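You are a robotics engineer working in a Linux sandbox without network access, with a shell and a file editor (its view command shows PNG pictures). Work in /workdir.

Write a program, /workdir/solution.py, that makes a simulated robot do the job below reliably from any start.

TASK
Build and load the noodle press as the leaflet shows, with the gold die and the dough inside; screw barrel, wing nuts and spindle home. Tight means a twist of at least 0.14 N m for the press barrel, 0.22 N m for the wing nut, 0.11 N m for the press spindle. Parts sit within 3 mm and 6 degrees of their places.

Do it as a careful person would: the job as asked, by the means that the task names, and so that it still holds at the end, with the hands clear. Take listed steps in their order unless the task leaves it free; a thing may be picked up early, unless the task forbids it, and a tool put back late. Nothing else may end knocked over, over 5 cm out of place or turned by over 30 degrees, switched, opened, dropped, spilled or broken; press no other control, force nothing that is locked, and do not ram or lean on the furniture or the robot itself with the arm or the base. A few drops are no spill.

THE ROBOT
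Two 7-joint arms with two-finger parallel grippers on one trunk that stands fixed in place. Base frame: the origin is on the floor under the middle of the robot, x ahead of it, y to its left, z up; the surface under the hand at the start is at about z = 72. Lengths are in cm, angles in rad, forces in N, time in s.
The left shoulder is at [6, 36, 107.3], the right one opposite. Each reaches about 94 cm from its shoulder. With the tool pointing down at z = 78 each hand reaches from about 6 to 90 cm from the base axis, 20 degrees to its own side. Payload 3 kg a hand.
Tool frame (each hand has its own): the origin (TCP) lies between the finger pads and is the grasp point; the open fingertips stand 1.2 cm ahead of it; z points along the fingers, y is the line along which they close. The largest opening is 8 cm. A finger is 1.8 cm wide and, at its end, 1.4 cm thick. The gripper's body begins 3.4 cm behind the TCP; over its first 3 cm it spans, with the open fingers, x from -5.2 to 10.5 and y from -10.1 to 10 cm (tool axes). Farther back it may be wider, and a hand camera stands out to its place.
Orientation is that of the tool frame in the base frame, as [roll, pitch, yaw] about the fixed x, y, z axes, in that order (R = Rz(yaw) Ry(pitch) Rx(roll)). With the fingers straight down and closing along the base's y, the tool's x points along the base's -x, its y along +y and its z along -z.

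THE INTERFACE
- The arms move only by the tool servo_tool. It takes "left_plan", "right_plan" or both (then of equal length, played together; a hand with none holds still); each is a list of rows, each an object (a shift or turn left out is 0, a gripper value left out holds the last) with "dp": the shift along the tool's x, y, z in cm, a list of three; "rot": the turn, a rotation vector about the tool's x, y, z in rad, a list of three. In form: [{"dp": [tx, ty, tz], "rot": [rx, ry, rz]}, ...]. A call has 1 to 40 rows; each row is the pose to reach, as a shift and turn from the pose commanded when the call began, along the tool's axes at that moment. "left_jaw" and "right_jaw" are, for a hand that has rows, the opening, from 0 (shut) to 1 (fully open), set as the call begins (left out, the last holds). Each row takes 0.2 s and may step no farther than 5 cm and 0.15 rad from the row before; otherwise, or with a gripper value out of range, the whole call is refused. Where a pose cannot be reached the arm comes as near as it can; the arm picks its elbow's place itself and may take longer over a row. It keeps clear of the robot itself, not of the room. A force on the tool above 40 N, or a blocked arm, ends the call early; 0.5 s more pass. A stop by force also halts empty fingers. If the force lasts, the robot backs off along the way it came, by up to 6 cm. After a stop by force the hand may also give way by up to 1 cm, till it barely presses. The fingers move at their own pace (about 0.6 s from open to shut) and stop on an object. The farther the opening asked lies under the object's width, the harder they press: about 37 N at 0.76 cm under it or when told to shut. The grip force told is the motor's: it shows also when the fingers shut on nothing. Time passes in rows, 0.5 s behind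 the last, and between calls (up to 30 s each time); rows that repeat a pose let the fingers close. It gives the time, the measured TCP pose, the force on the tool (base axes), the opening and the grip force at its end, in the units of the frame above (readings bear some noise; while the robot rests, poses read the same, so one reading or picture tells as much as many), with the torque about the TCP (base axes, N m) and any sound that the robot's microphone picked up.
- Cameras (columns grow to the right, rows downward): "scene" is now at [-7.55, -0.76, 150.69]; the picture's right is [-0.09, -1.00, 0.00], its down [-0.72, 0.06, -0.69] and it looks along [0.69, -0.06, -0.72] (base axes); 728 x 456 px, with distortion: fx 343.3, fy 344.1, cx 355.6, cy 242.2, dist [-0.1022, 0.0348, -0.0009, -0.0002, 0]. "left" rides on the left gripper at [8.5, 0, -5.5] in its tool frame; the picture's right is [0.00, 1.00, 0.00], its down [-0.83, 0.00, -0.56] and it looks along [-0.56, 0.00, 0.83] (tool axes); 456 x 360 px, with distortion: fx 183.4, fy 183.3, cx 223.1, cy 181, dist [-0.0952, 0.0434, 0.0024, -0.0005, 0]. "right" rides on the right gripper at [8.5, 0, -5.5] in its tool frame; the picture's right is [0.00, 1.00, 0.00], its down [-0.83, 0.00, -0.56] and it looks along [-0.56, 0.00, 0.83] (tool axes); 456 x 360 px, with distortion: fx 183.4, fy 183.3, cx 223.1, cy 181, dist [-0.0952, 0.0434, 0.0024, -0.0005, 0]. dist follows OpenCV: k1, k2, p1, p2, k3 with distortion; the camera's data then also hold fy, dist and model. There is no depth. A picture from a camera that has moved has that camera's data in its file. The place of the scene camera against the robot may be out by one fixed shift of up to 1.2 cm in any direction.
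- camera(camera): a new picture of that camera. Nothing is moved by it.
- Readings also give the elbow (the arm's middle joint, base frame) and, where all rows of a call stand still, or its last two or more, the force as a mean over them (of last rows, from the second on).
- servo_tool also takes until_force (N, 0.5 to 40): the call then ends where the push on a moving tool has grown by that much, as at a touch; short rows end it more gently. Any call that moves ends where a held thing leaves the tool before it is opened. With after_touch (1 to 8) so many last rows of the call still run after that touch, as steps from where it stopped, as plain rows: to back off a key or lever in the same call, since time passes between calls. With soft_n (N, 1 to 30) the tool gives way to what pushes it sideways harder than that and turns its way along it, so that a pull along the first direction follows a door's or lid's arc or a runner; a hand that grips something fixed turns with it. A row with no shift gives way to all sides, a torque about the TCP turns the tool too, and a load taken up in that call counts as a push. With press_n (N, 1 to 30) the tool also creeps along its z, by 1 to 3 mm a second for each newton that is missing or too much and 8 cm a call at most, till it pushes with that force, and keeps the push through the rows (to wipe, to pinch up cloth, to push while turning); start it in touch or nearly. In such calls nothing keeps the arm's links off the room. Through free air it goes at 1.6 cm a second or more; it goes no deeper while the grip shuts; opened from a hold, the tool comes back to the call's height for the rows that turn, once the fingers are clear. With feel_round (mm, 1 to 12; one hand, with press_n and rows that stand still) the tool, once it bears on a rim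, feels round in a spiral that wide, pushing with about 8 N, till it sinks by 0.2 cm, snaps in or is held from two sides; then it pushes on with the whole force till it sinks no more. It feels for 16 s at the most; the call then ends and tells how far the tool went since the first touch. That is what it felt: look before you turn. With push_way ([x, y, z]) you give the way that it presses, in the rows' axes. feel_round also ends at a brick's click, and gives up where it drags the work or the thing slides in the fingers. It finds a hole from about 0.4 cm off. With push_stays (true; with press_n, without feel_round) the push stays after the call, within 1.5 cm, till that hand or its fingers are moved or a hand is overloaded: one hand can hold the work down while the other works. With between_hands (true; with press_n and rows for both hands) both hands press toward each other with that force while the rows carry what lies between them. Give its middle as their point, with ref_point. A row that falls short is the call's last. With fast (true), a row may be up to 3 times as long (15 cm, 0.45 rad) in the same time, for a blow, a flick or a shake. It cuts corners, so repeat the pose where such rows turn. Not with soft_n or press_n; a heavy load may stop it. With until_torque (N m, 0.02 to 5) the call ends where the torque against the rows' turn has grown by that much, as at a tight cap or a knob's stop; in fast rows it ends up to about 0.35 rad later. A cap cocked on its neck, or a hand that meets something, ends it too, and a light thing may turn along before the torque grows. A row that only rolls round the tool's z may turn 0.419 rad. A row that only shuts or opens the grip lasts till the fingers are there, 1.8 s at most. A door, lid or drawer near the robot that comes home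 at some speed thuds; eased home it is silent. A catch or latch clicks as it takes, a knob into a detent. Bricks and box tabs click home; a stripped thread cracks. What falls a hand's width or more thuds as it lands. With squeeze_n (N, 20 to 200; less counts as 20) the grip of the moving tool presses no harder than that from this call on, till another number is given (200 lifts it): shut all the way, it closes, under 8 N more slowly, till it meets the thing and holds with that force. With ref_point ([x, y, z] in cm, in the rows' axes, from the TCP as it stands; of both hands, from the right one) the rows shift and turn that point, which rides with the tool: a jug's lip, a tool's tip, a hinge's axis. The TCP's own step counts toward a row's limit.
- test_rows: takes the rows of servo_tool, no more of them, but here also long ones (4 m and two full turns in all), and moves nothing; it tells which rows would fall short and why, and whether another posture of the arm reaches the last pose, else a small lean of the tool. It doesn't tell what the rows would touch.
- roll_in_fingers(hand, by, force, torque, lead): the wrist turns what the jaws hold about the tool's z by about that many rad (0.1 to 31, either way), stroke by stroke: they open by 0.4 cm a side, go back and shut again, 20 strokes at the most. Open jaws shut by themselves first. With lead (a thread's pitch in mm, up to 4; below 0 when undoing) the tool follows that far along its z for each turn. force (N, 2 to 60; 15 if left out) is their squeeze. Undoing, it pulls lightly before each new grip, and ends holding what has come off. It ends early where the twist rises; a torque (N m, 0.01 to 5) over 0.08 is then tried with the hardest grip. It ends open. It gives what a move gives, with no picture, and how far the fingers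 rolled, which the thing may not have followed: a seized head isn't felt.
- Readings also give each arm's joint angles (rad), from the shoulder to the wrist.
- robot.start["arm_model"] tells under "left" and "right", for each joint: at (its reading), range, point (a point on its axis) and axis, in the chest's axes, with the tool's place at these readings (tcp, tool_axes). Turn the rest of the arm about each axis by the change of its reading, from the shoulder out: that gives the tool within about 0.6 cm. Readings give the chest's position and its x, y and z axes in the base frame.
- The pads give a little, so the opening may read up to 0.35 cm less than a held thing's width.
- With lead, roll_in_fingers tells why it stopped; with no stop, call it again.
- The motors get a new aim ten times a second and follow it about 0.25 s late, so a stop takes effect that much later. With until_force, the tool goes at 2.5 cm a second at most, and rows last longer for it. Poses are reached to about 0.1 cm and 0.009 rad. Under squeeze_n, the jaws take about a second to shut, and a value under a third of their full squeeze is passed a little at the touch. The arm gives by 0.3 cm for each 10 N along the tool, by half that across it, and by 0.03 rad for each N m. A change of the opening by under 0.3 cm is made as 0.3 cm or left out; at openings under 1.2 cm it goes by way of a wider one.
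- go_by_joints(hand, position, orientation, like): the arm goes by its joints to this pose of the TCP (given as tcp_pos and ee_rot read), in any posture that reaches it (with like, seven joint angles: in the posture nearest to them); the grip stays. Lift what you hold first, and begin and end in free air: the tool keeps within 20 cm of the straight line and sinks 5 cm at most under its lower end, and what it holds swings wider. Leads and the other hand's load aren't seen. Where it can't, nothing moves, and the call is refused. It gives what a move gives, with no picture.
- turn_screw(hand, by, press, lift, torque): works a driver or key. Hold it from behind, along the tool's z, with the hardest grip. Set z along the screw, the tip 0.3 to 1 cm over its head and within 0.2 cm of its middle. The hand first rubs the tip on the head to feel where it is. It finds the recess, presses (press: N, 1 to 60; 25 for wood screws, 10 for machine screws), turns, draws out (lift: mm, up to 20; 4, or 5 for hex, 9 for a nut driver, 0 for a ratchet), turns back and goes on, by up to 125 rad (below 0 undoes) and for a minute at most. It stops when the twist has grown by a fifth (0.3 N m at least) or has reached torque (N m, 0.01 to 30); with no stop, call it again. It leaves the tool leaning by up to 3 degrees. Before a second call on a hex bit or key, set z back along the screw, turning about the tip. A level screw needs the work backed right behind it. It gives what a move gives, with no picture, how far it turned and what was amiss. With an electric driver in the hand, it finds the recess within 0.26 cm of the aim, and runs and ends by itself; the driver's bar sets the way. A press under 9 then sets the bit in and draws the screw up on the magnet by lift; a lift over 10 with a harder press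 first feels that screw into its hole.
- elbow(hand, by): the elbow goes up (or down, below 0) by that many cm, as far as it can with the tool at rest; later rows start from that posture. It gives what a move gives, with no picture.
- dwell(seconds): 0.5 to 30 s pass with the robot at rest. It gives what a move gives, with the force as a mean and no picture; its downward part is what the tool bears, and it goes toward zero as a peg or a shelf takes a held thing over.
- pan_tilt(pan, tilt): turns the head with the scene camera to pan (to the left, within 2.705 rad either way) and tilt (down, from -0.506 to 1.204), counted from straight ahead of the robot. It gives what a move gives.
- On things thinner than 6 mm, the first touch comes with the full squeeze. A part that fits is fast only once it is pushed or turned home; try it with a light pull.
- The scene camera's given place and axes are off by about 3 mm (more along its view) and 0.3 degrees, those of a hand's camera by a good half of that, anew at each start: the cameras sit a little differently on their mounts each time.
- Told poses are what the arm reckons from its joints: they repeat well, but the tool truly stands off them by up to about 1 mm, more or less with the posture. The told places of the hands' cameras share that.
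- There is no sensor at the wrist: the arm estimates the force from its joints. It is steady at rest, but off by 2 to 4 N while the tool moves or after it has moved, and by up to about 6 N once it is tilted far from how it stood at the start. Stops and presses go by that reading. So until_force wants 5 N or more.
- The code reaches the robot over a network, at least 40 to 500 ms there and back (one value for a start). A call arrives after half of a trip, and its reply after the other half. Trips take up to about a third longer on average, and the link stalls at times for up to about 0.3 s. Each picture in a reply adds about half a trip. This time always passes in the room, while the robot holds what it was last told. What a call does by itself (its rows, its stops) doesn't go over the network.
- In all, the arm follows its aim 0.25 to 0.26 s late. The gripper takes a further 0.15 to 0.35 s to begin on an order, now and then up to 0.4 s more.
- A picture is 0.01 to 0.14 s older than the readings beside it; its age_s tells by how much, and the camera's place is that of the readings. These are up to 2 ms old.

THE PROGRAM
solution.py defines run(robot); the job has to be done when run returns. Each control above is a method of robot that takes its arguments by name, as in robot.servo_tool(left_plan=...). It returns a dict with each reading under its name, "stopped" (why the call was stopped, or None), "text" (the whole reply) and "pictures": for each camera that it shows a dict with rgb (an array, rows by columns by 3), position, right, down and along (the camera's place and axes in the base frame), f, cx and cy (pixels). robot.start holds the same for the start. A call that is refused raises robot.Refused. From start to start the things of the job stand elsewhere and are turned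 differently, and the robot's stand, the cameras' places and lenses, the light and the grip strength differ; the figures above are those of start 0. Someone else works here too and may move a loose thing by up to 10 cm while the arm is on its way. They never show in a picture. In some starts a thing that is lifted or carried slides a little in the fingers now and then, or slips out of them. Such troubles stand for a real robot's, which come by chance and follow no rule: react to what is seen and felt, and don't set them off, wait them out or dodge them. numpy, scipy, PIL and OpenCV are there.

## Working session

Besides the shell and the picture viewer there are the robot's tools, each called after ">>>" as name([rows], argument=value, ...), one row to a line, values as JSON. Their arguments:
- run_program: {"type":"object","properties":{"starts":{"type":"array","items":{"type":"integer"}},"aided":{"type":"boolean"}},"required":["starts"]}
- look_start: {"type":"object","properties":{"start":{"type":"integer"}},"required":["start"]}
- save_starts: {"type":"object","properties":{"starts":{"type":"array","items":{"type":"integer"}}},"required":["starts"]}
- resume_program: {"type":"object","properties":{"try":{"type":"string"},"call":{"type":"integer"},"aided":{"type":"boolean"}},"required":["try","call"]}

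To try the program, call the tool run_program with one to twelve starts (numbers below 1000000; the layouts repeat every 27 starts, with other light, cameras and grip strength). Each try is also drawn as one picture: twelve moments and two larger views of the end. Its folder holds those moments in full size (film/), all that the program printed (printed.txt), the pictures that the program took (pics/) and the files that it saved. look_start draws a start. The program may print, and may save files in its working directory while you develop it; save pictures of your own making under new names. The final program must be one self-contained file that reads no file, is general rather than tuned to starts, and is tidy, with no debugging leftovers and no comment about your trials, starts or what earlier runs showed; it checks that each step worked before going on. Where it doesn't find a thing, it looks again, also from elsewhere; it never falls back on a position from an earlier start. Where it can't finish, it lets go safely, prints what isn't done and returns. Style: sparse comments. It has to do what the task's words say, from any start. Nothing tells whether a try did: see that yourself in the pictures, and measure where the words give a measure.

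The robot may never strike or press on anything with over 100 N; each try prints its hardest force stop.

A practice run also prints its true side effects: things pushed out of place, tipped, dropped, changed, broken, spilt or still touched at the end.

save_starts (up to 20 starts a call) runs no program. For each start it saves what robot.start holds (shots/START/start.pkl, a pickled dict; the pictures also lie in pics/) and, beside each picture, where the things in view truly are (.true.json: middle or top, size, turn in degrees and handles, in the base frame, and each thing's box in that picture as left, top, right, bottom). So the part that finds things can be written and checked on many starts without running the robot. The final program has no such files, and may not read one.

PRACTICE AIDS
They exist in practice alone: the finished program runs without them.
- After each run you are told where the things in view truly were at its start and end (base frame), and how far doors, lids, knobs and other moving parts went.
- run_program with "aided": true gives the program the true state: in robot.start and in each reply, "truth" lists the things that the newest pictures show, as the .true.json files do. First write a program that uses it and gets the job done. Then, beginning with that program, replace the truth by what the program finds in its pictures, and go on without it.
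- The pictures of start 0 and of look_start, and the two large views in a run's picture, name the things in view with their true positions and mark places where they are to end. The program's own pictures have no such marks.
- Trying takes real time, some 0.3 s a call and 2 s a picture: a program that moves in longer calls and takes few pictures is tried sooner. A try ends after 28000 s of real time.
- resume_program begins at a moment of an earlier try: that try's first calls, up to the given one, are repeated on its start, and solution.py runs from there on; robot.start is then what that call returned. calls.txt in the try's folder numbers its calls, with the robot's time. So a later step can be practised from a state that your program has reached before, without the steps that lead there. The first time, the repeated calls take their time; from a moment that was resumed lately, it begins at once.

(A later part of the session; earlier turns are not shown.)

```bash
cd /workdir && cat src/80_steps.py tmp/dev.py tmp/mkdev.sh tmp/dry.py tmp/droptest.py
```

```text
# ---------------------------------------------------------------- the steps of the leaflet

DESCENTS = {
    'cup': Descent(0.4, 0.6, -0.3, 0), 'bridge': Descent(11.7, 0.6, -0.3, 3), 'die': Descent(0.6, 0.35, 0.1, 3),
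    'barrel': Descent(1.1, 0.9, 0.2, 0), 'dough': Descent(4.8, 4.2, 3.8, 0), 'piston': Descent(1.6, 0.9, 0.25, 0),
    'yoke': Descent(2.7, 0.5, -0.3, 3), 'nut': Descent(1.5, 1.1, 0.4, 5), 'spindle': Descent(2.0, 1.4, 0.45, 4)}
# turn, travel: how far the part turns and sinks at the least; rise: the TCP above it; opening, jaw: to wind back and to drive it
Thread = namedtuple('Thread', 'tight turn travel rise opening jaw pace options')
THREADS = {
    'barrel': Thread(0.14, 18, 0.2, 2.75, 5.0, 0, 0.3, dict(squeeze_n=FIRM_GRIP, until_torque=0.55)),
    'nut': Thread(0.22, 44, 0.7, 0.42, 4.7, 1.9, 0.4, dict(squeeze_n=FIRM_GRIP, until_torque=0.8)),
    'spindle': Thread(0.11, 28, 0.6, 2.7, 5.2, 0, 0.25, dict(squeeze_n=LIGHT_GRIP, until_torque=0.5, press_n=3))}
TWIST_MARGIN = 0.25
# the half-open fingers drive a nut's wings like a fork: the wings' lag behind them as a stroke begins and ends
FORK_LAG = (0.25, 0.66)


def sweep(hand, p, opening, world):
    """The widest range of yaws in which the hand can turn about the vertical through p, from its anticlockwise end."""
    side = SIDES[hand.name]
    yaws = np.sort(np.arctan2(p[1] + 36 * side, p[0] - 6) - side * np.linspace(*ROLL_RANGE, 108))[::-1]
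    cost = strain(hand.name, tool(p, yaws), opening, world)
    runs = [list(run) for free, run in itertools.groupby(range(len(yaws)), lambda i: cost[i] < cost.min() + 14) if free]
    if not runs:
        raise Trouble('the hand cannot turn over the press')
    longest = max(runs, key=len)
    return yaws[longest[0]], yaws[longest[-1]]


def choose_seat(cell, hand, stud):
    kind = hand.load.kind
    targets = seats(kind, cell.stand, stud)
    T = targets @ inv(hand.load.T)
    cost = seat_strain(hand.name, hand.load.T, hand.grasp.hold.width, targets, cell.obstacles())
    roll = posture(hand.name, T)[1]
    if kind in ('nut', 'spindle'):
        cost += 3 * SIDES[hand.name] * roll
    else:
        cost += 0.5 * np.abs(roll - hand.roll)
    if not np.isfinite(cost.min()):
        raise Trouble(f'the {kind} cannot be brought to its place')
    return cost.argmin()


def seat(cell, hand, stud):
    """Carries the held part over its place, measures both there and lowers it. Returns the pose of the seat."""
    kind, choice = hand.load.kind, choose_seat(cell, hand, stud)
    descent = DESCENTS[kind]

    def goal():
        return seats(kind, cell.stand, stud)[choice] @ inv(hand.load.T)

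    for attempt in range(4):
        expected = goal()
        hand.go(shifted(expected, (descent.rim + 2) * Z))
        view = hand.look()
        if not cell.follow_load(hand, view):
            raise Trouble(f'the {kind} is not in the fingers as it was taken')
        if not cell.follow_stand([view], [hand.held]):
            raise Lost('the stand is not where it was')
        if (attempt or norm((goal() - expected)[:3, 3]) < 0.35) and lower(hand, goal() @ hand.load.T, descent):
            return goal() @ hand.load.T
    raise Trouble(f'the {kind} did not go into its place')


def twirl(hand, angle, pace, jaw=None, at=None, **options):
    """Turns the hand clockwise about its own axis, once the fingers have moved and it stands at the point."""
    waits = 2 * (jaw is not None or at is not None)
    angles = np.r_[np.zeros(waits), np.linspace(0, angle, int(np.ceil(abs(angle) / pace)) + 1)[1:]]
    shift = np.zeros(3) if at is None else carry(inv(hand.T), at[None])[0]
    return hand.send([shift] * len(angles), np.outer(angles, Z), jaw, **options) if len(angles) else None


def wind_back(hand, point, yaw, opening):
    twirl(hand, hand.yaw - yaw, 0.4, opening, point)
    hand.settle(tool(point, yaw), 0.13)


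def resists(hand, twist):
    """Grips and turns on in small steps; true once the part stands against this twist."""
    hand.set_jaw(0)
    before = -np.inf
    for _ in range(7):
        twirl(hand, 0.03, 0.1)
        note('more', 'screw', hand.twist, None, hand.opening, hand.reading('grasp_force'), twist)
        if hand.twist > twist or min(hand.twist, before) > twist - 0.09:
            return True
        before = hand.twist
    return False


def start_thread(cell, hand, nut):
    """Turns the nut by the tips of its wings with a light push, so that the thread takes."""
    last = sweep(hand, nut.p + 0.3 * Z, THREADS['nut'].opening, cell.obstacles(nut))[1]
    twirl(hand, max(hand.yaw - last - 0.3, 0), 0.4, press_n=4, squeeze_n=LIGHT_GRIP)
    nut.T = pose(nut.p) @ spin(hand.yaw + np.pi / 2)


def screw(cell, hand, part):
    """Turns the part stroke by stroke; true once it is tight."""
    thread, forked = THREADS[part.kind], part.kind == 'nut'
    first, last = sweep(hand, part.p + thread.rise * Z, thread.opening, cell.obstacles(part))
    note('sweep', part.kind, first, None, last)
    turned, idle = 0.0, [0.0]
    while turned < 1.7 * thread.turn:
        centre = part.p + (thread.rise + thread.travel * max(0, 1 - turned / thread.turn)) * Z
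        start = first - (first - heading(part.T) + FORK_LAG[0]) % np.pi * forked
        wind_back(hand, centre, start, thread.opening)
        tight = thread.tight + TWIST_MARGIN + np.median(idle)
        if turned > thread.turn and resists(hand, tight):
            return True
        stopped = twirl(hand, hand.yaw - last - 0.22, thread.pace, thread.jaw, **thread.options)
        note('stroke', part.kind, turned, None, hand.twist, hand.opening, hand.reading('grasp_force'), (stopped or '')[15:60], hand.p - part.p, hand.reading('contact_force'))
        turned += max(start - hand.yaw - np.ptp(FORK_LAG) * forked, 1)
        part.T = pose(part.p) @ spin(hand.yaw + FORK_LAG[1])
        if not stopped:
            idle.append(hand.twist)
        elif 'torque' in stopped and resists(hand, tight):
            return True
    return False


STEPS = [('cup', 0), ('bridge', 0), ('die', 0), ('barrel', 0), ('dough', 0), ('piston', 0), ('yoke', 0),
         ('nut', -POST), ('nut', POST), ('spindle', 0)]


def is_near(part, place, height):
    off = part.p - place
    return norm(off[:2]) < (0.2 if part.kind == 'cup' else 0.35) and abs(off[2]) < height and part.up[2] > 0.99


def sits_right(cell, part, views):
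    cell.follow_stand(views)
    if part.kind == 'dough':
        return cell.dough_is_in(views)
    turns = np.outer([-0.35, 0.35], np.eye(6)[5]) * (part.kind in THREADS)
    thing = best_fit(part, turns, views, cell.obstacles(part), [0.3, 0.3, 0.2, 0.03, 0.03, 0.2]).thing
    note('seated', part.kind, rating(thing, views, []), thing, thing.p - part.p)
    return rating(thing, views, []) > (0.68 if part.kind == 'die' else 0.35) and is_near(thing, part.p, 0.3)


def reach_for(cell, part, stud):
    """Brings a hand down around a part that is on its thread."""
    world, thread = cell.obstacles(part), THREADS[part.kind]
    hand = cell.hands[seating_hands(part.kind, seats(part.kind, cell.stand, stud), world)[0]]
    centre = part.p + (thread.rise + thread.travel) * Z
    goal = tool(centre, np.mean(sweep(hand, centre, thread.opening, world)))
    hand.go(shifted(goal, 5 * Z), thread.opening + 0.6)
    if hand.touch_down(goal, 9, 0.4):
        raise Trouble(f'the fingers did not get down beside the {part.kind}')
    return hand


def install(cell, kind, stud):
    place = seats(kind, cell.stand, stud)[0]
    part = next((t for t in cell.built + cell.loose if t.kind == kind and is_near(t, place[:3, 3], 0.55)), None)
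    if part is None:
        hand = bring(cell, kind, stud)
        part, hand.load = Thing(kind, seat(cell, hand, stud)), None
        cell.built.append(part)
        if kind == 'nut':
            start_thread(cell, hand, part)
    else:
        if part in cell.loose:
            cell.loose.remove(part)
            cell.built.append(part)
        part.T = place @ spin((heading(part.T) - heading(place)) * (kind == 'nut'))
        if kind not in THREADS:
            return
        hand = reach_for(cell, part, stud)
    tight = kind not in THREADS or screw(cell, hand, part)
    hand.set_jaw(THREADS[kind].opening if kind in THREADS else min(hand.grasp.hold.width + 1.0, hand.grasp.hold.opening))
    hand.rise(6)
    if not (sits_right(cell, part, [hand.look()]) or sits_right(cell, part, cell.look_at(part.p + Z, 2, [hand.name]))):
        cell.built.remove(part)
        cell.look_for(hand, Thing(kind, shifted(part.T, (5 if kind == 'dough' else 1.5) * Z)))
        raise Trouble(f'the {kind} is not in its place')
    if not tight:
        raise Trouble(f'the {kind} is not tight')


def set_aside(cell, hand):
    grasp = hand.grasp
    taken = Thing(hand.load.kind, grasp.T @ grasp.in_hand)
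    move = plan_move(taken, cell.obstacles(), [grasp], standing(taken))
    put_down(cell, hand, move.place if move else grasp.T)


def recover(cell, thoroughly):
    """Leaves the hands empty and in free air, and finds out where things are now."""
    for hand in cell.hands.values():
        if hand.load and still_holds(cell, hand):
            set_aside(cell, hand)
        elif hand.load:
            part, hand.load = hand.held, None
            hand.set_jaw(hand.grasp.opening)
            hand.rise(np.clip(part.p[2] + 9 - hand.p[2], 3, 9) if part.p[2] < 85 else 2)
            cell.look_for(hand, part)
        elif not hand.parked:
            if hand.reading('grasp_force') > 1:
                hand.set_jaw(hand.opening + 1)
            hand.rise(np.clip(98 - hand.p[2], 0, 5))
    if thoroughly:
        cell.survey()


def persist(cell, name, action, attempts):
    """Tries a step until it works; false if it will not."""
    lost = False
    for attempt in range(attempts):
        try:
            if attempt:
                recover(cell, lost or attempt % 4 == 3)
            action()
            return True
        except (Trouble, cell.robot.Refused) as trouble:
            print(f'{name}: {trouble}')
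            lost = isinstance(trouble, Lost)
    return False


def withdraw(cell):
    for hand in cell.hands.values():
        try:
            if hand.load:
                hand.touch_down(shifted(hand.T, (TABLE + 1.5 - hand.p[2]) * Z), 8, 0.5)
                release(hand, hand.grasp.opening)
            if not hand.parked:
                hand.park()
        except (Trouble, cell.robot.Refused) as trouble:
            print(f'the {hand.name} hand could not withdraw: {trouble}')


def run(robot):
    cell = Cell(robot)
    to_do = list(STEPS)
    if persist(cell, 'preparation', lambda: prepare(cell), 8) or cell.stand:
        while to_do and persist(cell, to_do[0][0], lambda: install(cell, *to_do[0]), 13):
            to_do.pop(0)
    withdraw(cell)
    print('Not done: ' + ', '.join(kind for kind, _ in to_do) if to_do else 'The press is built and loaded.')


# ---- development only
import pickle, time, traceback
NAMES={'press bridge':'bridge','round-hole die':'die','ribbon die':'ribbon die','noodle cup':'cup','noodle dough roll':'dough','piston':'piston','press yoke':'yoke','press barrel':'barrel','wing nut':'nut','press spindle':'spindle','press stand':'stand','noodle press kit board':'board'}
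_print=print
_LOG=open('log.txt','w')
def log(*a): _print(*a,file=_LOG,flush=True)
def print(*a): log('!!',*a); _print(*a)
DEV=dict(log=[],truth=[],cell=None,calls=0)
np.set_printoptions(precision=2,suppress=True,linewidth=200)
def tl(r):
    T=r.get('truth') or []
    return T['things'] if isinstance(T,dict) else T
class Spy:
    def __init__(s,robot): s._r=robot; s.start=robot.start; s.Refused=robot.Refused
    def __getattr__(s,n):
        f=getattr(s._r,n)
        def g(**k):
            DEV['calls']+=1
            r=f(**k)
            if n!='camera':
                hs=[h for h in SIDES if h+'_plan' in k or k.get('hand')==h]
                DEV.setdefault('readings',[]).append(dict(call=DEV['calls'],name=n,time=r['time'],stopped=r.get('stopped'),opts={a:(len(b) if a.endswith('_plan') else b) for a,b in k.items()},hand=hs[0] if hs else None,
                    **({a:r[hs[0]+'_'+a] for a in ('tcp_pos','ee_rot','joint angles','elbow','contact_force','ft_torque','opening','grasp_force')} if hs else {})))
            if n=='camera': DEV['last']=r
            elif r.get('stopped') and 'as much as was asked' not in r['stopped']: log('   > stop:',r['stopped'][:200])
            elif 'out of reach' in r.get('text',''): log('   >',[x[:200] for x in r['text'].split('\n') if 'out of reach' in x])
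            if 'heard' in r.get('text',''): log('   >',[x[:100] for x in r['text'].split('\n') if 'heard' in x])
            return r
        return g
_look=Hand.look
def look(s):
    v=_look(s); L=tl(DEV['last']); p=dict(v.picture); p['png']=cv2.imencode('.png',p.pop('rgb'))[1]
    for t in L:
        DEV['truth']=[o for o in DEV['truth'] if o['name']!=t['name'] or (t['name']=='wing nut' and any(o is q for q in L))]+[t]
    DEV['log'].append(dict(hand=s.name,pic=p,truth=L,T=s.T,opening=s.opening,call=DEV['calls'],notes=[],lens=s.lens.__dict__,
        world=[(t.kind,t.T.copy()) for t in s.cell.obstacles()],load=s.load and (s.load.kind,s.load.T.copy())))
    return v
Hand.look=look
def note(tag,kind,value,thing=None,*more):
    out='%4d #%d v%d %s %s %.2f'%(DEV['cell'].reply['time'],DEV['calls'],len(DEV['log'])-1,tag,kind,value)
    if thing is not None:
        out+=' %s t%.0f'%(thing.p,np.degrees(np.arccos(np.clip(thing.T[2,2],-1,1))))
        if kind in BARS+('stand',): out+=' y%.1f'%np.degrees(heading(thing.T))
        T=[t for t in DEV['truth'] if NAMES.get(t['name'])==kind]
        if T and tag not in('lower','felt','move'):
            t=min(T,key=lambda t:norm(thing.p-t['centre'])); e=thing.p-t['centre']
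            out+=' ERR %s t%d'%(e[:2] if kind=='stand' else e,t.get('tilt',-1))+(' y%d'%t.get('yaw',0) if kind in BARS+('stand','nut','spindle') else '')
        if DEV['log']: DEV['log'][-1]['notes'].append((tag,kind,thing.T.copy()))
    log(out,*[('%.2f'%m if isinstance(m,float) else 'hold%s'%((m.anchor,m.width,m.use),) if isinstance(m,Hold) else m) for m in more])
_init=Cell.__init__
def init(s,robot): _init(s,robot); DEV['cell']=s
Cell.__init__=init
_run=run
def run(robot):
    try: _run(Spy(robot))
    except Exception: print(traceback.format_exc()[-1500:])
    pickle.dump(DEV['log'],open('log.pkl','wb')); pickle.dump(DEV.get('readings'),open('readings.pkl','wb'))
    _print('end at %d s'%DEV['cell'].reply['time'])
_install=install
def install(cell,kind,stud):
    pack=lambda L:[(t.kind,t.T.copy()) for t in L]
    DEV.setdefault('states',{})[DEV['calls']]=dict(step=(kind,stud),fixed=pack(cell.fixed),built=pack(cell.built),loose=pack(cell.loose),stand=cell.stand.T.copy(),home=cell.home,
        hands={n:(h.parked,dict(h.lens.__dict__)) for n,h in cell.hands.items()})
    pickle.dump(DEV['states'],open('states.pkl','wb'))
    log('== %s at call %d'%(kind,DEV['calls']))
    return _install(cell,kind,stud)
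cd /workdir; cat src/[0-8]*.py tmp/dev.py $1 > solution.py; python3 -m pyflakes solution.py 2>/dev/null; python3 -c "import ast;ast.parse(open('solution.py').read())"
# kinematic dry run of the whole logic on true layouts
import sys,time,traceback
exec(open('/workdir/tmp/data.py').read())
np.set_printoptions(precision=1,suppress=True,linewidth=200)
OUT=[]
def fmt(T): return '(%.0f,%.0f)'%(T[0,3],T[1,3])
def note(tag,kind,value,thing=None,*more):
    if tag=='move': OUT.append('%s%s:%s%.0f%s'%(kind,fmt(thing.T),more[0][0],value,'' if more[2] is False else '>(%.0f,%.0f)'%tuple(more[2][:2])))
    if tag=='shift': OUT.append('SHIFT%s'%more[-1][:2])
    if tag=='sweep': OUT.append('[%.1f]'%(value-more[0]))
class Refused(Exception): pass
class Fake:
    Refused=Refused
    def __init__(s):
        s.T={'left':tool([57.5,18.6,104.2],0.),'right':tool([55,-26,104.3],0.)}; s.o={'left':8,'right':8}; s.t=0; s.tw=0; s.roll={h:posture(h,s.T[h])[1] for h in s.T}; s.start=s.reply(); s.tw=0
    def reply(s):
        r=dict(stopped=None,time=s.t)
        for h,T in s.T.items():
            r.update({h+'_tcp_pos':T[:3,3].copy(),h+'_ee_rot':Rotation.from_matrix(T[:3,:3]).as_euler('xyz'),h+'_opening':s.o[h],h+'_grasp_force':20,h+'_contact_force':[0,0,0],h+'_ft_torque':[0,0,s.tw],h+'_joint angles':[0]*6+[float(posture(h,T)[1])]})
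        return r
    def servo_tool(s,**k):
        for h in s.T:
            if h+'_plan' in k:
                rows=k[h+'_plan']; assert 1<=len(rows)<=40,len(rows)
                P=pose([r['dp'] for r in rows],turn(np.array([r['rot'] for r in rows]))); Q=np.concatenate([np.eye(4)[None],P]); d=inv(Q[:-1])@Q[1:]
                w=rotvec(d); only=(norm(d[:,:3,3])<1e-6)&(norm(w[:,:2])<1e-6)
                if (norm(d[:,:3,3])>5).any() or (norm(w)>np.where(only,0.419,0.15)).any(): OUT.append('REFUSED %.2f %.2f'%(norm(d[:,:3,3]).max(),norm(w).max()))
                sp=posture(h,s.T[h]@P)[0].min()
                if sp<-0.6: OUT.append('reach%.1f'%sp)
                s.tw=1.0*(len(rows)==1 and abs(rows[0]['rot'][2]-0.03)<1e-6)
                s.T[h]=s.T[h]@P[-1]; s.t+=0.8+0.2*len(rows)
                if h+'_jaw' in k: s.o[h]=8*k[h+'_jaw'] or WIDTH[0]
        return s.reply()
WIDTH=[1]
def drag_nearer(cell,bar):
    pl=plan_drag(bar,cell.obstacles(bar)); OUT.append('DRAG %s'%(pl and (pl[0],pl[1][0,:3,3],pl[1][0,:3,2],pl[1][-5,:3,3],pl[1][-1,:3,3]),))
    if not pl: return False
    h=cell.hands[pl[0]]; h.go(shifted(pl[1][0],4*Z),0); h.line(pl[1][0]); h.play(pl[1]); h.rise(5)
    hole=min(carry(bar.T,np.array([[-7,0,0],[7,0,0.]])),key=lambda p:norm(p-pl[1][0,:3,3])); piv=bar.p-(hole-bar.p)*.6
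    for d in np.diff(pl[1][:,:3,3],axis=0): hole=hole+d; piv=hole+unit(across(piv-hole,Z))*11.2
    c=hole+(piv-hole)*7/11.2; bar.T=pose([*c[:2],72.6])@spin(np.arctan2(*(hole-piv)[1::-1])); OUT.append('%s %.0f'%(bar.p,np.degrees(heading(bar.T)))); return True
_routes=routes; _route=Hand.route; import os
def route(s,goal,world):
    t0=time.time(); r=_route(s,goal,world)
    if s.load and os.environ.get('R') and len(r)>4:
        p=np.vstack([s.p,r[:,:3,3]]); c=[0]+[i for i in range(1,len(p)) if norm(p[i]-p[i-1])<1e-6 and (i==1 or norm(p[i-1]-p[i-2])>1e-6)]+[len(p)-1]
        OUT.append('\n    <%s n%d %.1fs>'%(' '.join('%.0f,%.0f,%.0f'%tuple(p[i]) for i in c),len(r),time.time()-t0))
    return r
Hand.route=route
_grip=grip
def pinch_dough(hand,s): hand.set_jaw(2.78)
def grip(cell,part,grasp): WIDTH[0]=grasp.hold.width; return _grip(cell,part,grasp)
Hand.look=lambda s:None
Cell.locate=lambda s,part,views,within:(part,1)
Cell.follow_stand=lambda *a,**k:1
rating=lambda *a:1
class FV:
    def __init__(s,h): s.eye=carry(h.T,CAMERA[None])[0]
Hand.look=lambda s:FV(s)
Cell.follow_load=lambda *a:1
sits_right=lambda *a:True
fit=lambda t,*a,**k:Fit(t,1,100)
def survey(s):
    if s.stand: raise SystemError('survey')
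    s.overview_=[h.go(aimed(np.array([*LOOKOUTS[h.name][-1][:2],105]),0,.33),8) for h in sorted(s.hands.values(),key=lambda h:h.name)]
    s.fixed=[t for t in W if t.kind in FIXED[:4]]; s.stand=[t for t in W if t.kind=='stand'][0]; s.home=s.stand.T.copy(); s.loose=[t for t in W if t.kind not in FIXED]; C[0]=s
Cell.survey=survey
_print=print
def print(*a): OUT.append('!!'+' '.join(map(str,a)))
C=[None]
def layout(s):
    L=[]
    for f in glob.glob(f'/workdir/shots/{s}/pics/000_*.true.json'):
        T=json.load(open(f)); L.append(dict(truth=T['things'] if isinstance(T,dict) else T))
    for f in glob.glob(f'/workdir/runs/03[012]_start{s+27}/log.pkl'): L+=pickle.load(open(f,'rb'))[:8]
    L=all_truth(L); exec(open('/workdir/tmp/truthcell.py').read(),globals())
    return from_truth(L)
if __name__=='__main__':
  for s in (map(int,sys.argv[1:]) if sys.argv[1:] else range(27)):
    W=layout(s); OUT.clear(); t0=time.time(); r=Fake()
    try: run(r)
    except Exception as e: OUT.append('EXC '+traceback.format_exc()[-500:] if not isinstance(e,SystemError) else 'needs survey')
    _print(s,'y0 %.0f'%C[0].home[1,3],'off',(C[0].stand.p-C[0].home[:3,3])[:2],'%.0fdeg'%np.degrees(heading(C[0].stand.T)-heading(C[0].home)),'%.0fs cpu %.0fs'%(r.t,time.time()-t0),' '.join(OUT),flush=True)
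import sys,time
sys.argv,ARGS=sys.argv[:1],sys.argv[1:]
__name__='x'
exec(open('/workdir/tmp/dry.py').read())
W0=layout(6)
def state(kind,stud):
    fixed=[t for t in W0 if t.kind in FIXED[:4]]; stand=Thing('stand',[t for t in W0 if t.kind=='stand'][0].T.copy())
    i=STEPS.index((kind,stud))
    if i>3: stand.T=stand.T@spin(-0.1)
    built=[Thing(k,seats(k,stand,s)[0]) for k,s in STEPS[:i]]
    return fixed,stand,built
def drops(kind,stud,n,rests=None):
    rng=np.random.default_rng(1); fixed,stand,built=state(kind,stud); world=fixed+[stand]+built
    while n:
        up,h,_=(rests or RESTS[kind])[rng.integers(len(rests or RESTS[kind]))]
        xy=stand.p[:2]+rng.uniform([-11,-16],[14,16])
        T=spin(rng.uniform(0,6.3))@pose(R=turn(swing(unit(np.array(up,float)),Z))); T[:3,3]=[*xy,floor_height(np.r_[xy,0][None],world)[0]+h]
        t=Thing(kind,T); pts=carry(T,t.shape.points)
        if clearance(np.c_[pts,np.zeros(len(pts))][None],[w for w in world])[0]<-0.12: continue
        n-=1; yield t,world,stand
for kind,stud in [s for s in STEPS if s[0] in ARGS and s[1]<=0]:
    out=[];t0=time.time()
    for t,world,stand in drops(kind,stud,40):
        targets=seats(kind,stand,stud); hands=seating_hands(kind,targets,world)
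        m=plan_step(t,world,hands,targets)
        d=t.p-stand.p
        out.append((m.cost if m else -1,'(%.0f,%.0f)t%.0f'%(d[0],d[1],np.degrees(np.arccos(t.up[2])))))
    _print(kind,'%.0fs'%(time.time()-t0),'none:',len([1 for c,s in out if c<0]),sorted(s for c,s in out if c<0),'hard:',['%s:%.0f'%(s,c) for c,s in out if c>40],flush=True)
```

```bash
cd /workdir && python3 tmp/slips.py 039 040 2>&1 | cut -c1-220 | head -80; cat tmp/sub.py
```

```text
039_start1/  dough    from [ 56.15 -14.29  73.6 ] t0 2.78 seat   seat hand at [ 56. -14.  79.] -> ([56.1, -14.3, 78.2], 0, -69.0) stand [77. -6.]
039_start1/  dough    from [ 56.14 -14.24  73.6 ] t0 2.78 seat   seat hand at [ 56. -14.  79.] -> ([56.2, -14.3, 78.1], 0, -71.0) stand [77. -6.]
039_start1/  dough    from [ 56.21 -14.18  73.6 ] t0 2.78 seat   seat hand at [ 56. -14.  79.] -> ([56.2, -14.3, 78.0], 0, -71.0) stand [77. -6.]
039_start16  bridge   from [82.01 13.46 74.57] t0 5.8        move hand at [62. -5. 87.] -> ([61.9, -4.9, 73.4], 0, -90.0) stand [77. -9.]
039_start16  barrel   from [ 80.15 -39.25  75.5 ] t0 4.0 seat   seat hand at [ 80. -39.  89.] -> ([80.2, -39.4, 75.5], 0, -173.0) stand [77. -9.]
039_start16  dough    from [ 68.99 -19.    74.2 ] t0 2.78 seat   seat hand at [ 69. -19.  79.] -> ([68.9, -19.2, 78.7], 1, 43.0) stand [ 77. -10.]
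039_start17  cup      from [ 64.05 -31.06  74.4 ] t0 5.5 seat   seat hand at [ 64. -31.  91.] -> ([64.0, -30.9, 74.4], 0, -67.0) stand [77. -9.]
039_start17  bridge   from [82.   13.51 74.59] t0 5.8        move hand at [65. -1. 87.] -> ([65.7, -0.8, 74.2], 5, 57.0) stand [77. -9.]
039_start17  dough    from [ 60.81 -15.88  74.2 ] t0 2.78 seat   seat hand at [77. -9. 90.] -> ([60.8, -15.9, 74.2], 0, 173.0) stand [ 77. -10.]
039_start17  spindle  from [ 82.42 -34.01  75.97] t1 4.2 seat   seat hand at [ 82. -34.  94.] -> ([82.4, -34.0, 75.9], 0, 117.0) stand [ 77. -10.]
039_start19  nut      from [ 86.59 -11.29  73.42] t90 3.7 tip up move hand at [ 87. -11.  86.] -> ([88.1, -11.7, 73.0], 153, 91.0) stand [76. -2.]
039_start19  yoke     from [72.99 18.57 74.37] t0 3.0 seat   seat hand at [73. 21. 96.] -> ([72.9, 18.4, 74.4], 0, -90.0) stand [76. -3.]
039_start19  nut      from [78.95 18.61 73.42] t90 3.7 tip up move hand at [69.  8. 92.] -> ([74.7, 8.7, 73.6], 77, 18.0) stand [76. -3.]
039_start25  nut      from [61.84  5.74 73.42] t90 3.7 tip up move hand at [62.  5. 87.] -> ([60.8, 4.8, 73.4], 90, 28.0) stand [77. -3.]
039_start25  nut      from [ 73.22 -15.89  73.42] t90 3.7 tip up move hand at [ 69. -10.  92.] -> ([78.3, 4.0, 90.4], 0, -140.0) stand [77. -3.]
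039_start33  spindle  from [ 74.88 -29.19  74.53] t90 4.2 tip up move hand at [ 74. -27.  88.] -> ([74.2, -29.9, 74.0], 74, -171.0) stand [77. -3.]
039_start8/  barrel   from [ 61.03 -24.52  75.5 ] t0 4.0 seat   seat hand at [ 61. -25.  89.] -> ([60.2, -24.9, 75.5], 0, -78.0) stand [77. -2.]
039_start8/  yoke     from [86.04 17.74 72.62] t0 3.0        move hand at [78. 24. 91.] -> ([89.0, 21.8, 72.6], 180, 101.0) stand [77. -2.]
039_start8/  yoke     from [64.93 14.03 73.09] t0 3.0 seat   seat hand at [ 66. -42.  98.] -> ([84.6, -4.0, 73.2], 180, 63.0) stand [76. -1.]
040_start13  yoke     from [ 61.72 -18.92  73.22] t0 3.0 seat   seat hand at [ 62. -19.  85.] -> ([61.8, -18.9, 73.2], 0, 90.0) stand [77. -3.]
040_start19  nut      from [65.76  4.16 73.65] t0 3.8 seat   seat hand at [66.  4. 86.] -> ([65.8, 4.0, 73.6], 0, -148.0) stand [76. -3.]
040_start22  die      from [63.12 16.06 73.1 ] t0 3.6 seat   seat hand at [ 70. -18.  89.] -> ([76.2, -1.3, 80.7], 0, 150.0) stand [76. -1.]
040_start22  nut      from [ 63.24 -17.11  73.42] t90 3.7 tip up move hand at [ 64. -17.  85.] -> ([62.8, -13.7, 73.4], 90, -117.0) stand [76. -1.]
040_start22  nut      from [ 62.84 -14.49  73.65] t0 3.8 seat   seat hand at [ 63. -15.  86.] -> ([62.9, -14.4, 73.6], 0, 163.0) stand [76. -1.]
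040_start23  spindle  from [ 63.04 -20.66  74.53] t90 4.2 tip up move hand at [ 63. -26.  88.] -> ([60.0, -27.8, 73.9], 71, 108.0) stand [77. -3.]
040_start23  spindle  from [ 59.61 -27.86  74.44] t79 4.2 tip up move hand at [ 75. -29.  89.] -> ([74.6, -21.0, 75.7], 180, 170.0) stand [77. -3.]
040_start24  nut      from [86.12 -7.95 73.42] t90 3.7 tip up move hand at [87. -8. 85.] -> ([87.0, -8.2, 73.3], 123, 93.0) stand [ 76. -10.]
040_start25  bridge   from [81.96 18.47 74.54] t0 1.75 seat   seat hand at [80. 19. 86.] -> ([82.0, 18.4, 74.6], 0, -90.0) stand [78. -3.]
040_start25  nut      from [ 67.73 -14.72  73.42] t90 3.7 tip up move hand at [ 68. -15.  85.] -> ([67.9, -16.0, 73.3], 123, -17.0) stand [77. -3.]
040_start26  nut      from [63.33 -3.7  73.42] t90 3.7 tip up move hand at [63. -3. 88.] -> ([63.4, -1.5, 73.3], 123, -171.0) stand [ 77. -11.]
040_start3/  bridge   from [81.95 18.56 74.67] t0 1.75 seat   seat hand at [75. -3. 97.] -> ([73.1, 7.3, 74.8], 0, -95.0) stand [77. -3.]
040_start5/  nut      from [66.71  0.15 73.42] t90 3.7 tip up move hand at [68. 15. 92.] -> ([61.9, 15.1, 73.6], 0, 1.0) stand [75. -6.]
040_start5/  yoke     from [63.19 10.12 73.81] t5 3.0 seat   move hand at [62.  1. 84.] -> ([61.7, 0.7, 73.2], 0, 90.0) stand [75. -6.]
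040_start7/  yoke     from [65.34  4.12 73.18] t0 3.0 seat   seat hand at [65.  4. 90.] -> ([65.4, 4.2, 73.2], 0, 102.0) stand [ 76. -11.]
040_start7/  yoke     from [65.44  4.25 73.17] t0 3.0 seat   seat hand at [66.  2. 97.] -> ([75.5, -10.1, 87.9], 9, 79.0) stand [ 77. -10.]
040_start8/  nut      from [ 75.56 -15.61  73.42] t90 3.7 tip up move hand at [ 75. -19.  88.] -> ([75.1, -14.8, 73.6], 0, -32.0) stand [77. -2.]
040_start8/  bridge   from [81.93 23.46 74.61] t0 1.75 seat   seat hand at [80. 24. 91.] -> ([81.9, 23.6, 74.6], 0, -90.0) stand [77. -2.]
def sub(f,a,b,n=1):
    f='/workdir/'+f if f.startswith(('tmp','src')) else f
    s=open(f).read(); assert s.count(a)>=1,(f,a)
    if n==1: assert s.count(a)==1,(f,a,s.count(a))
    open(f,'w').write(s.replace(a,b))
G0,SH,B,P,V,F,H,C,G,S=['src/'+x for x in '10_geometry.py 20_shapes.py 30_body.py 40_planning.py 50_view.py 55_find.py 60_hand.py 70_cell.py 75_handling.py 80_steps.py'.split()]
```

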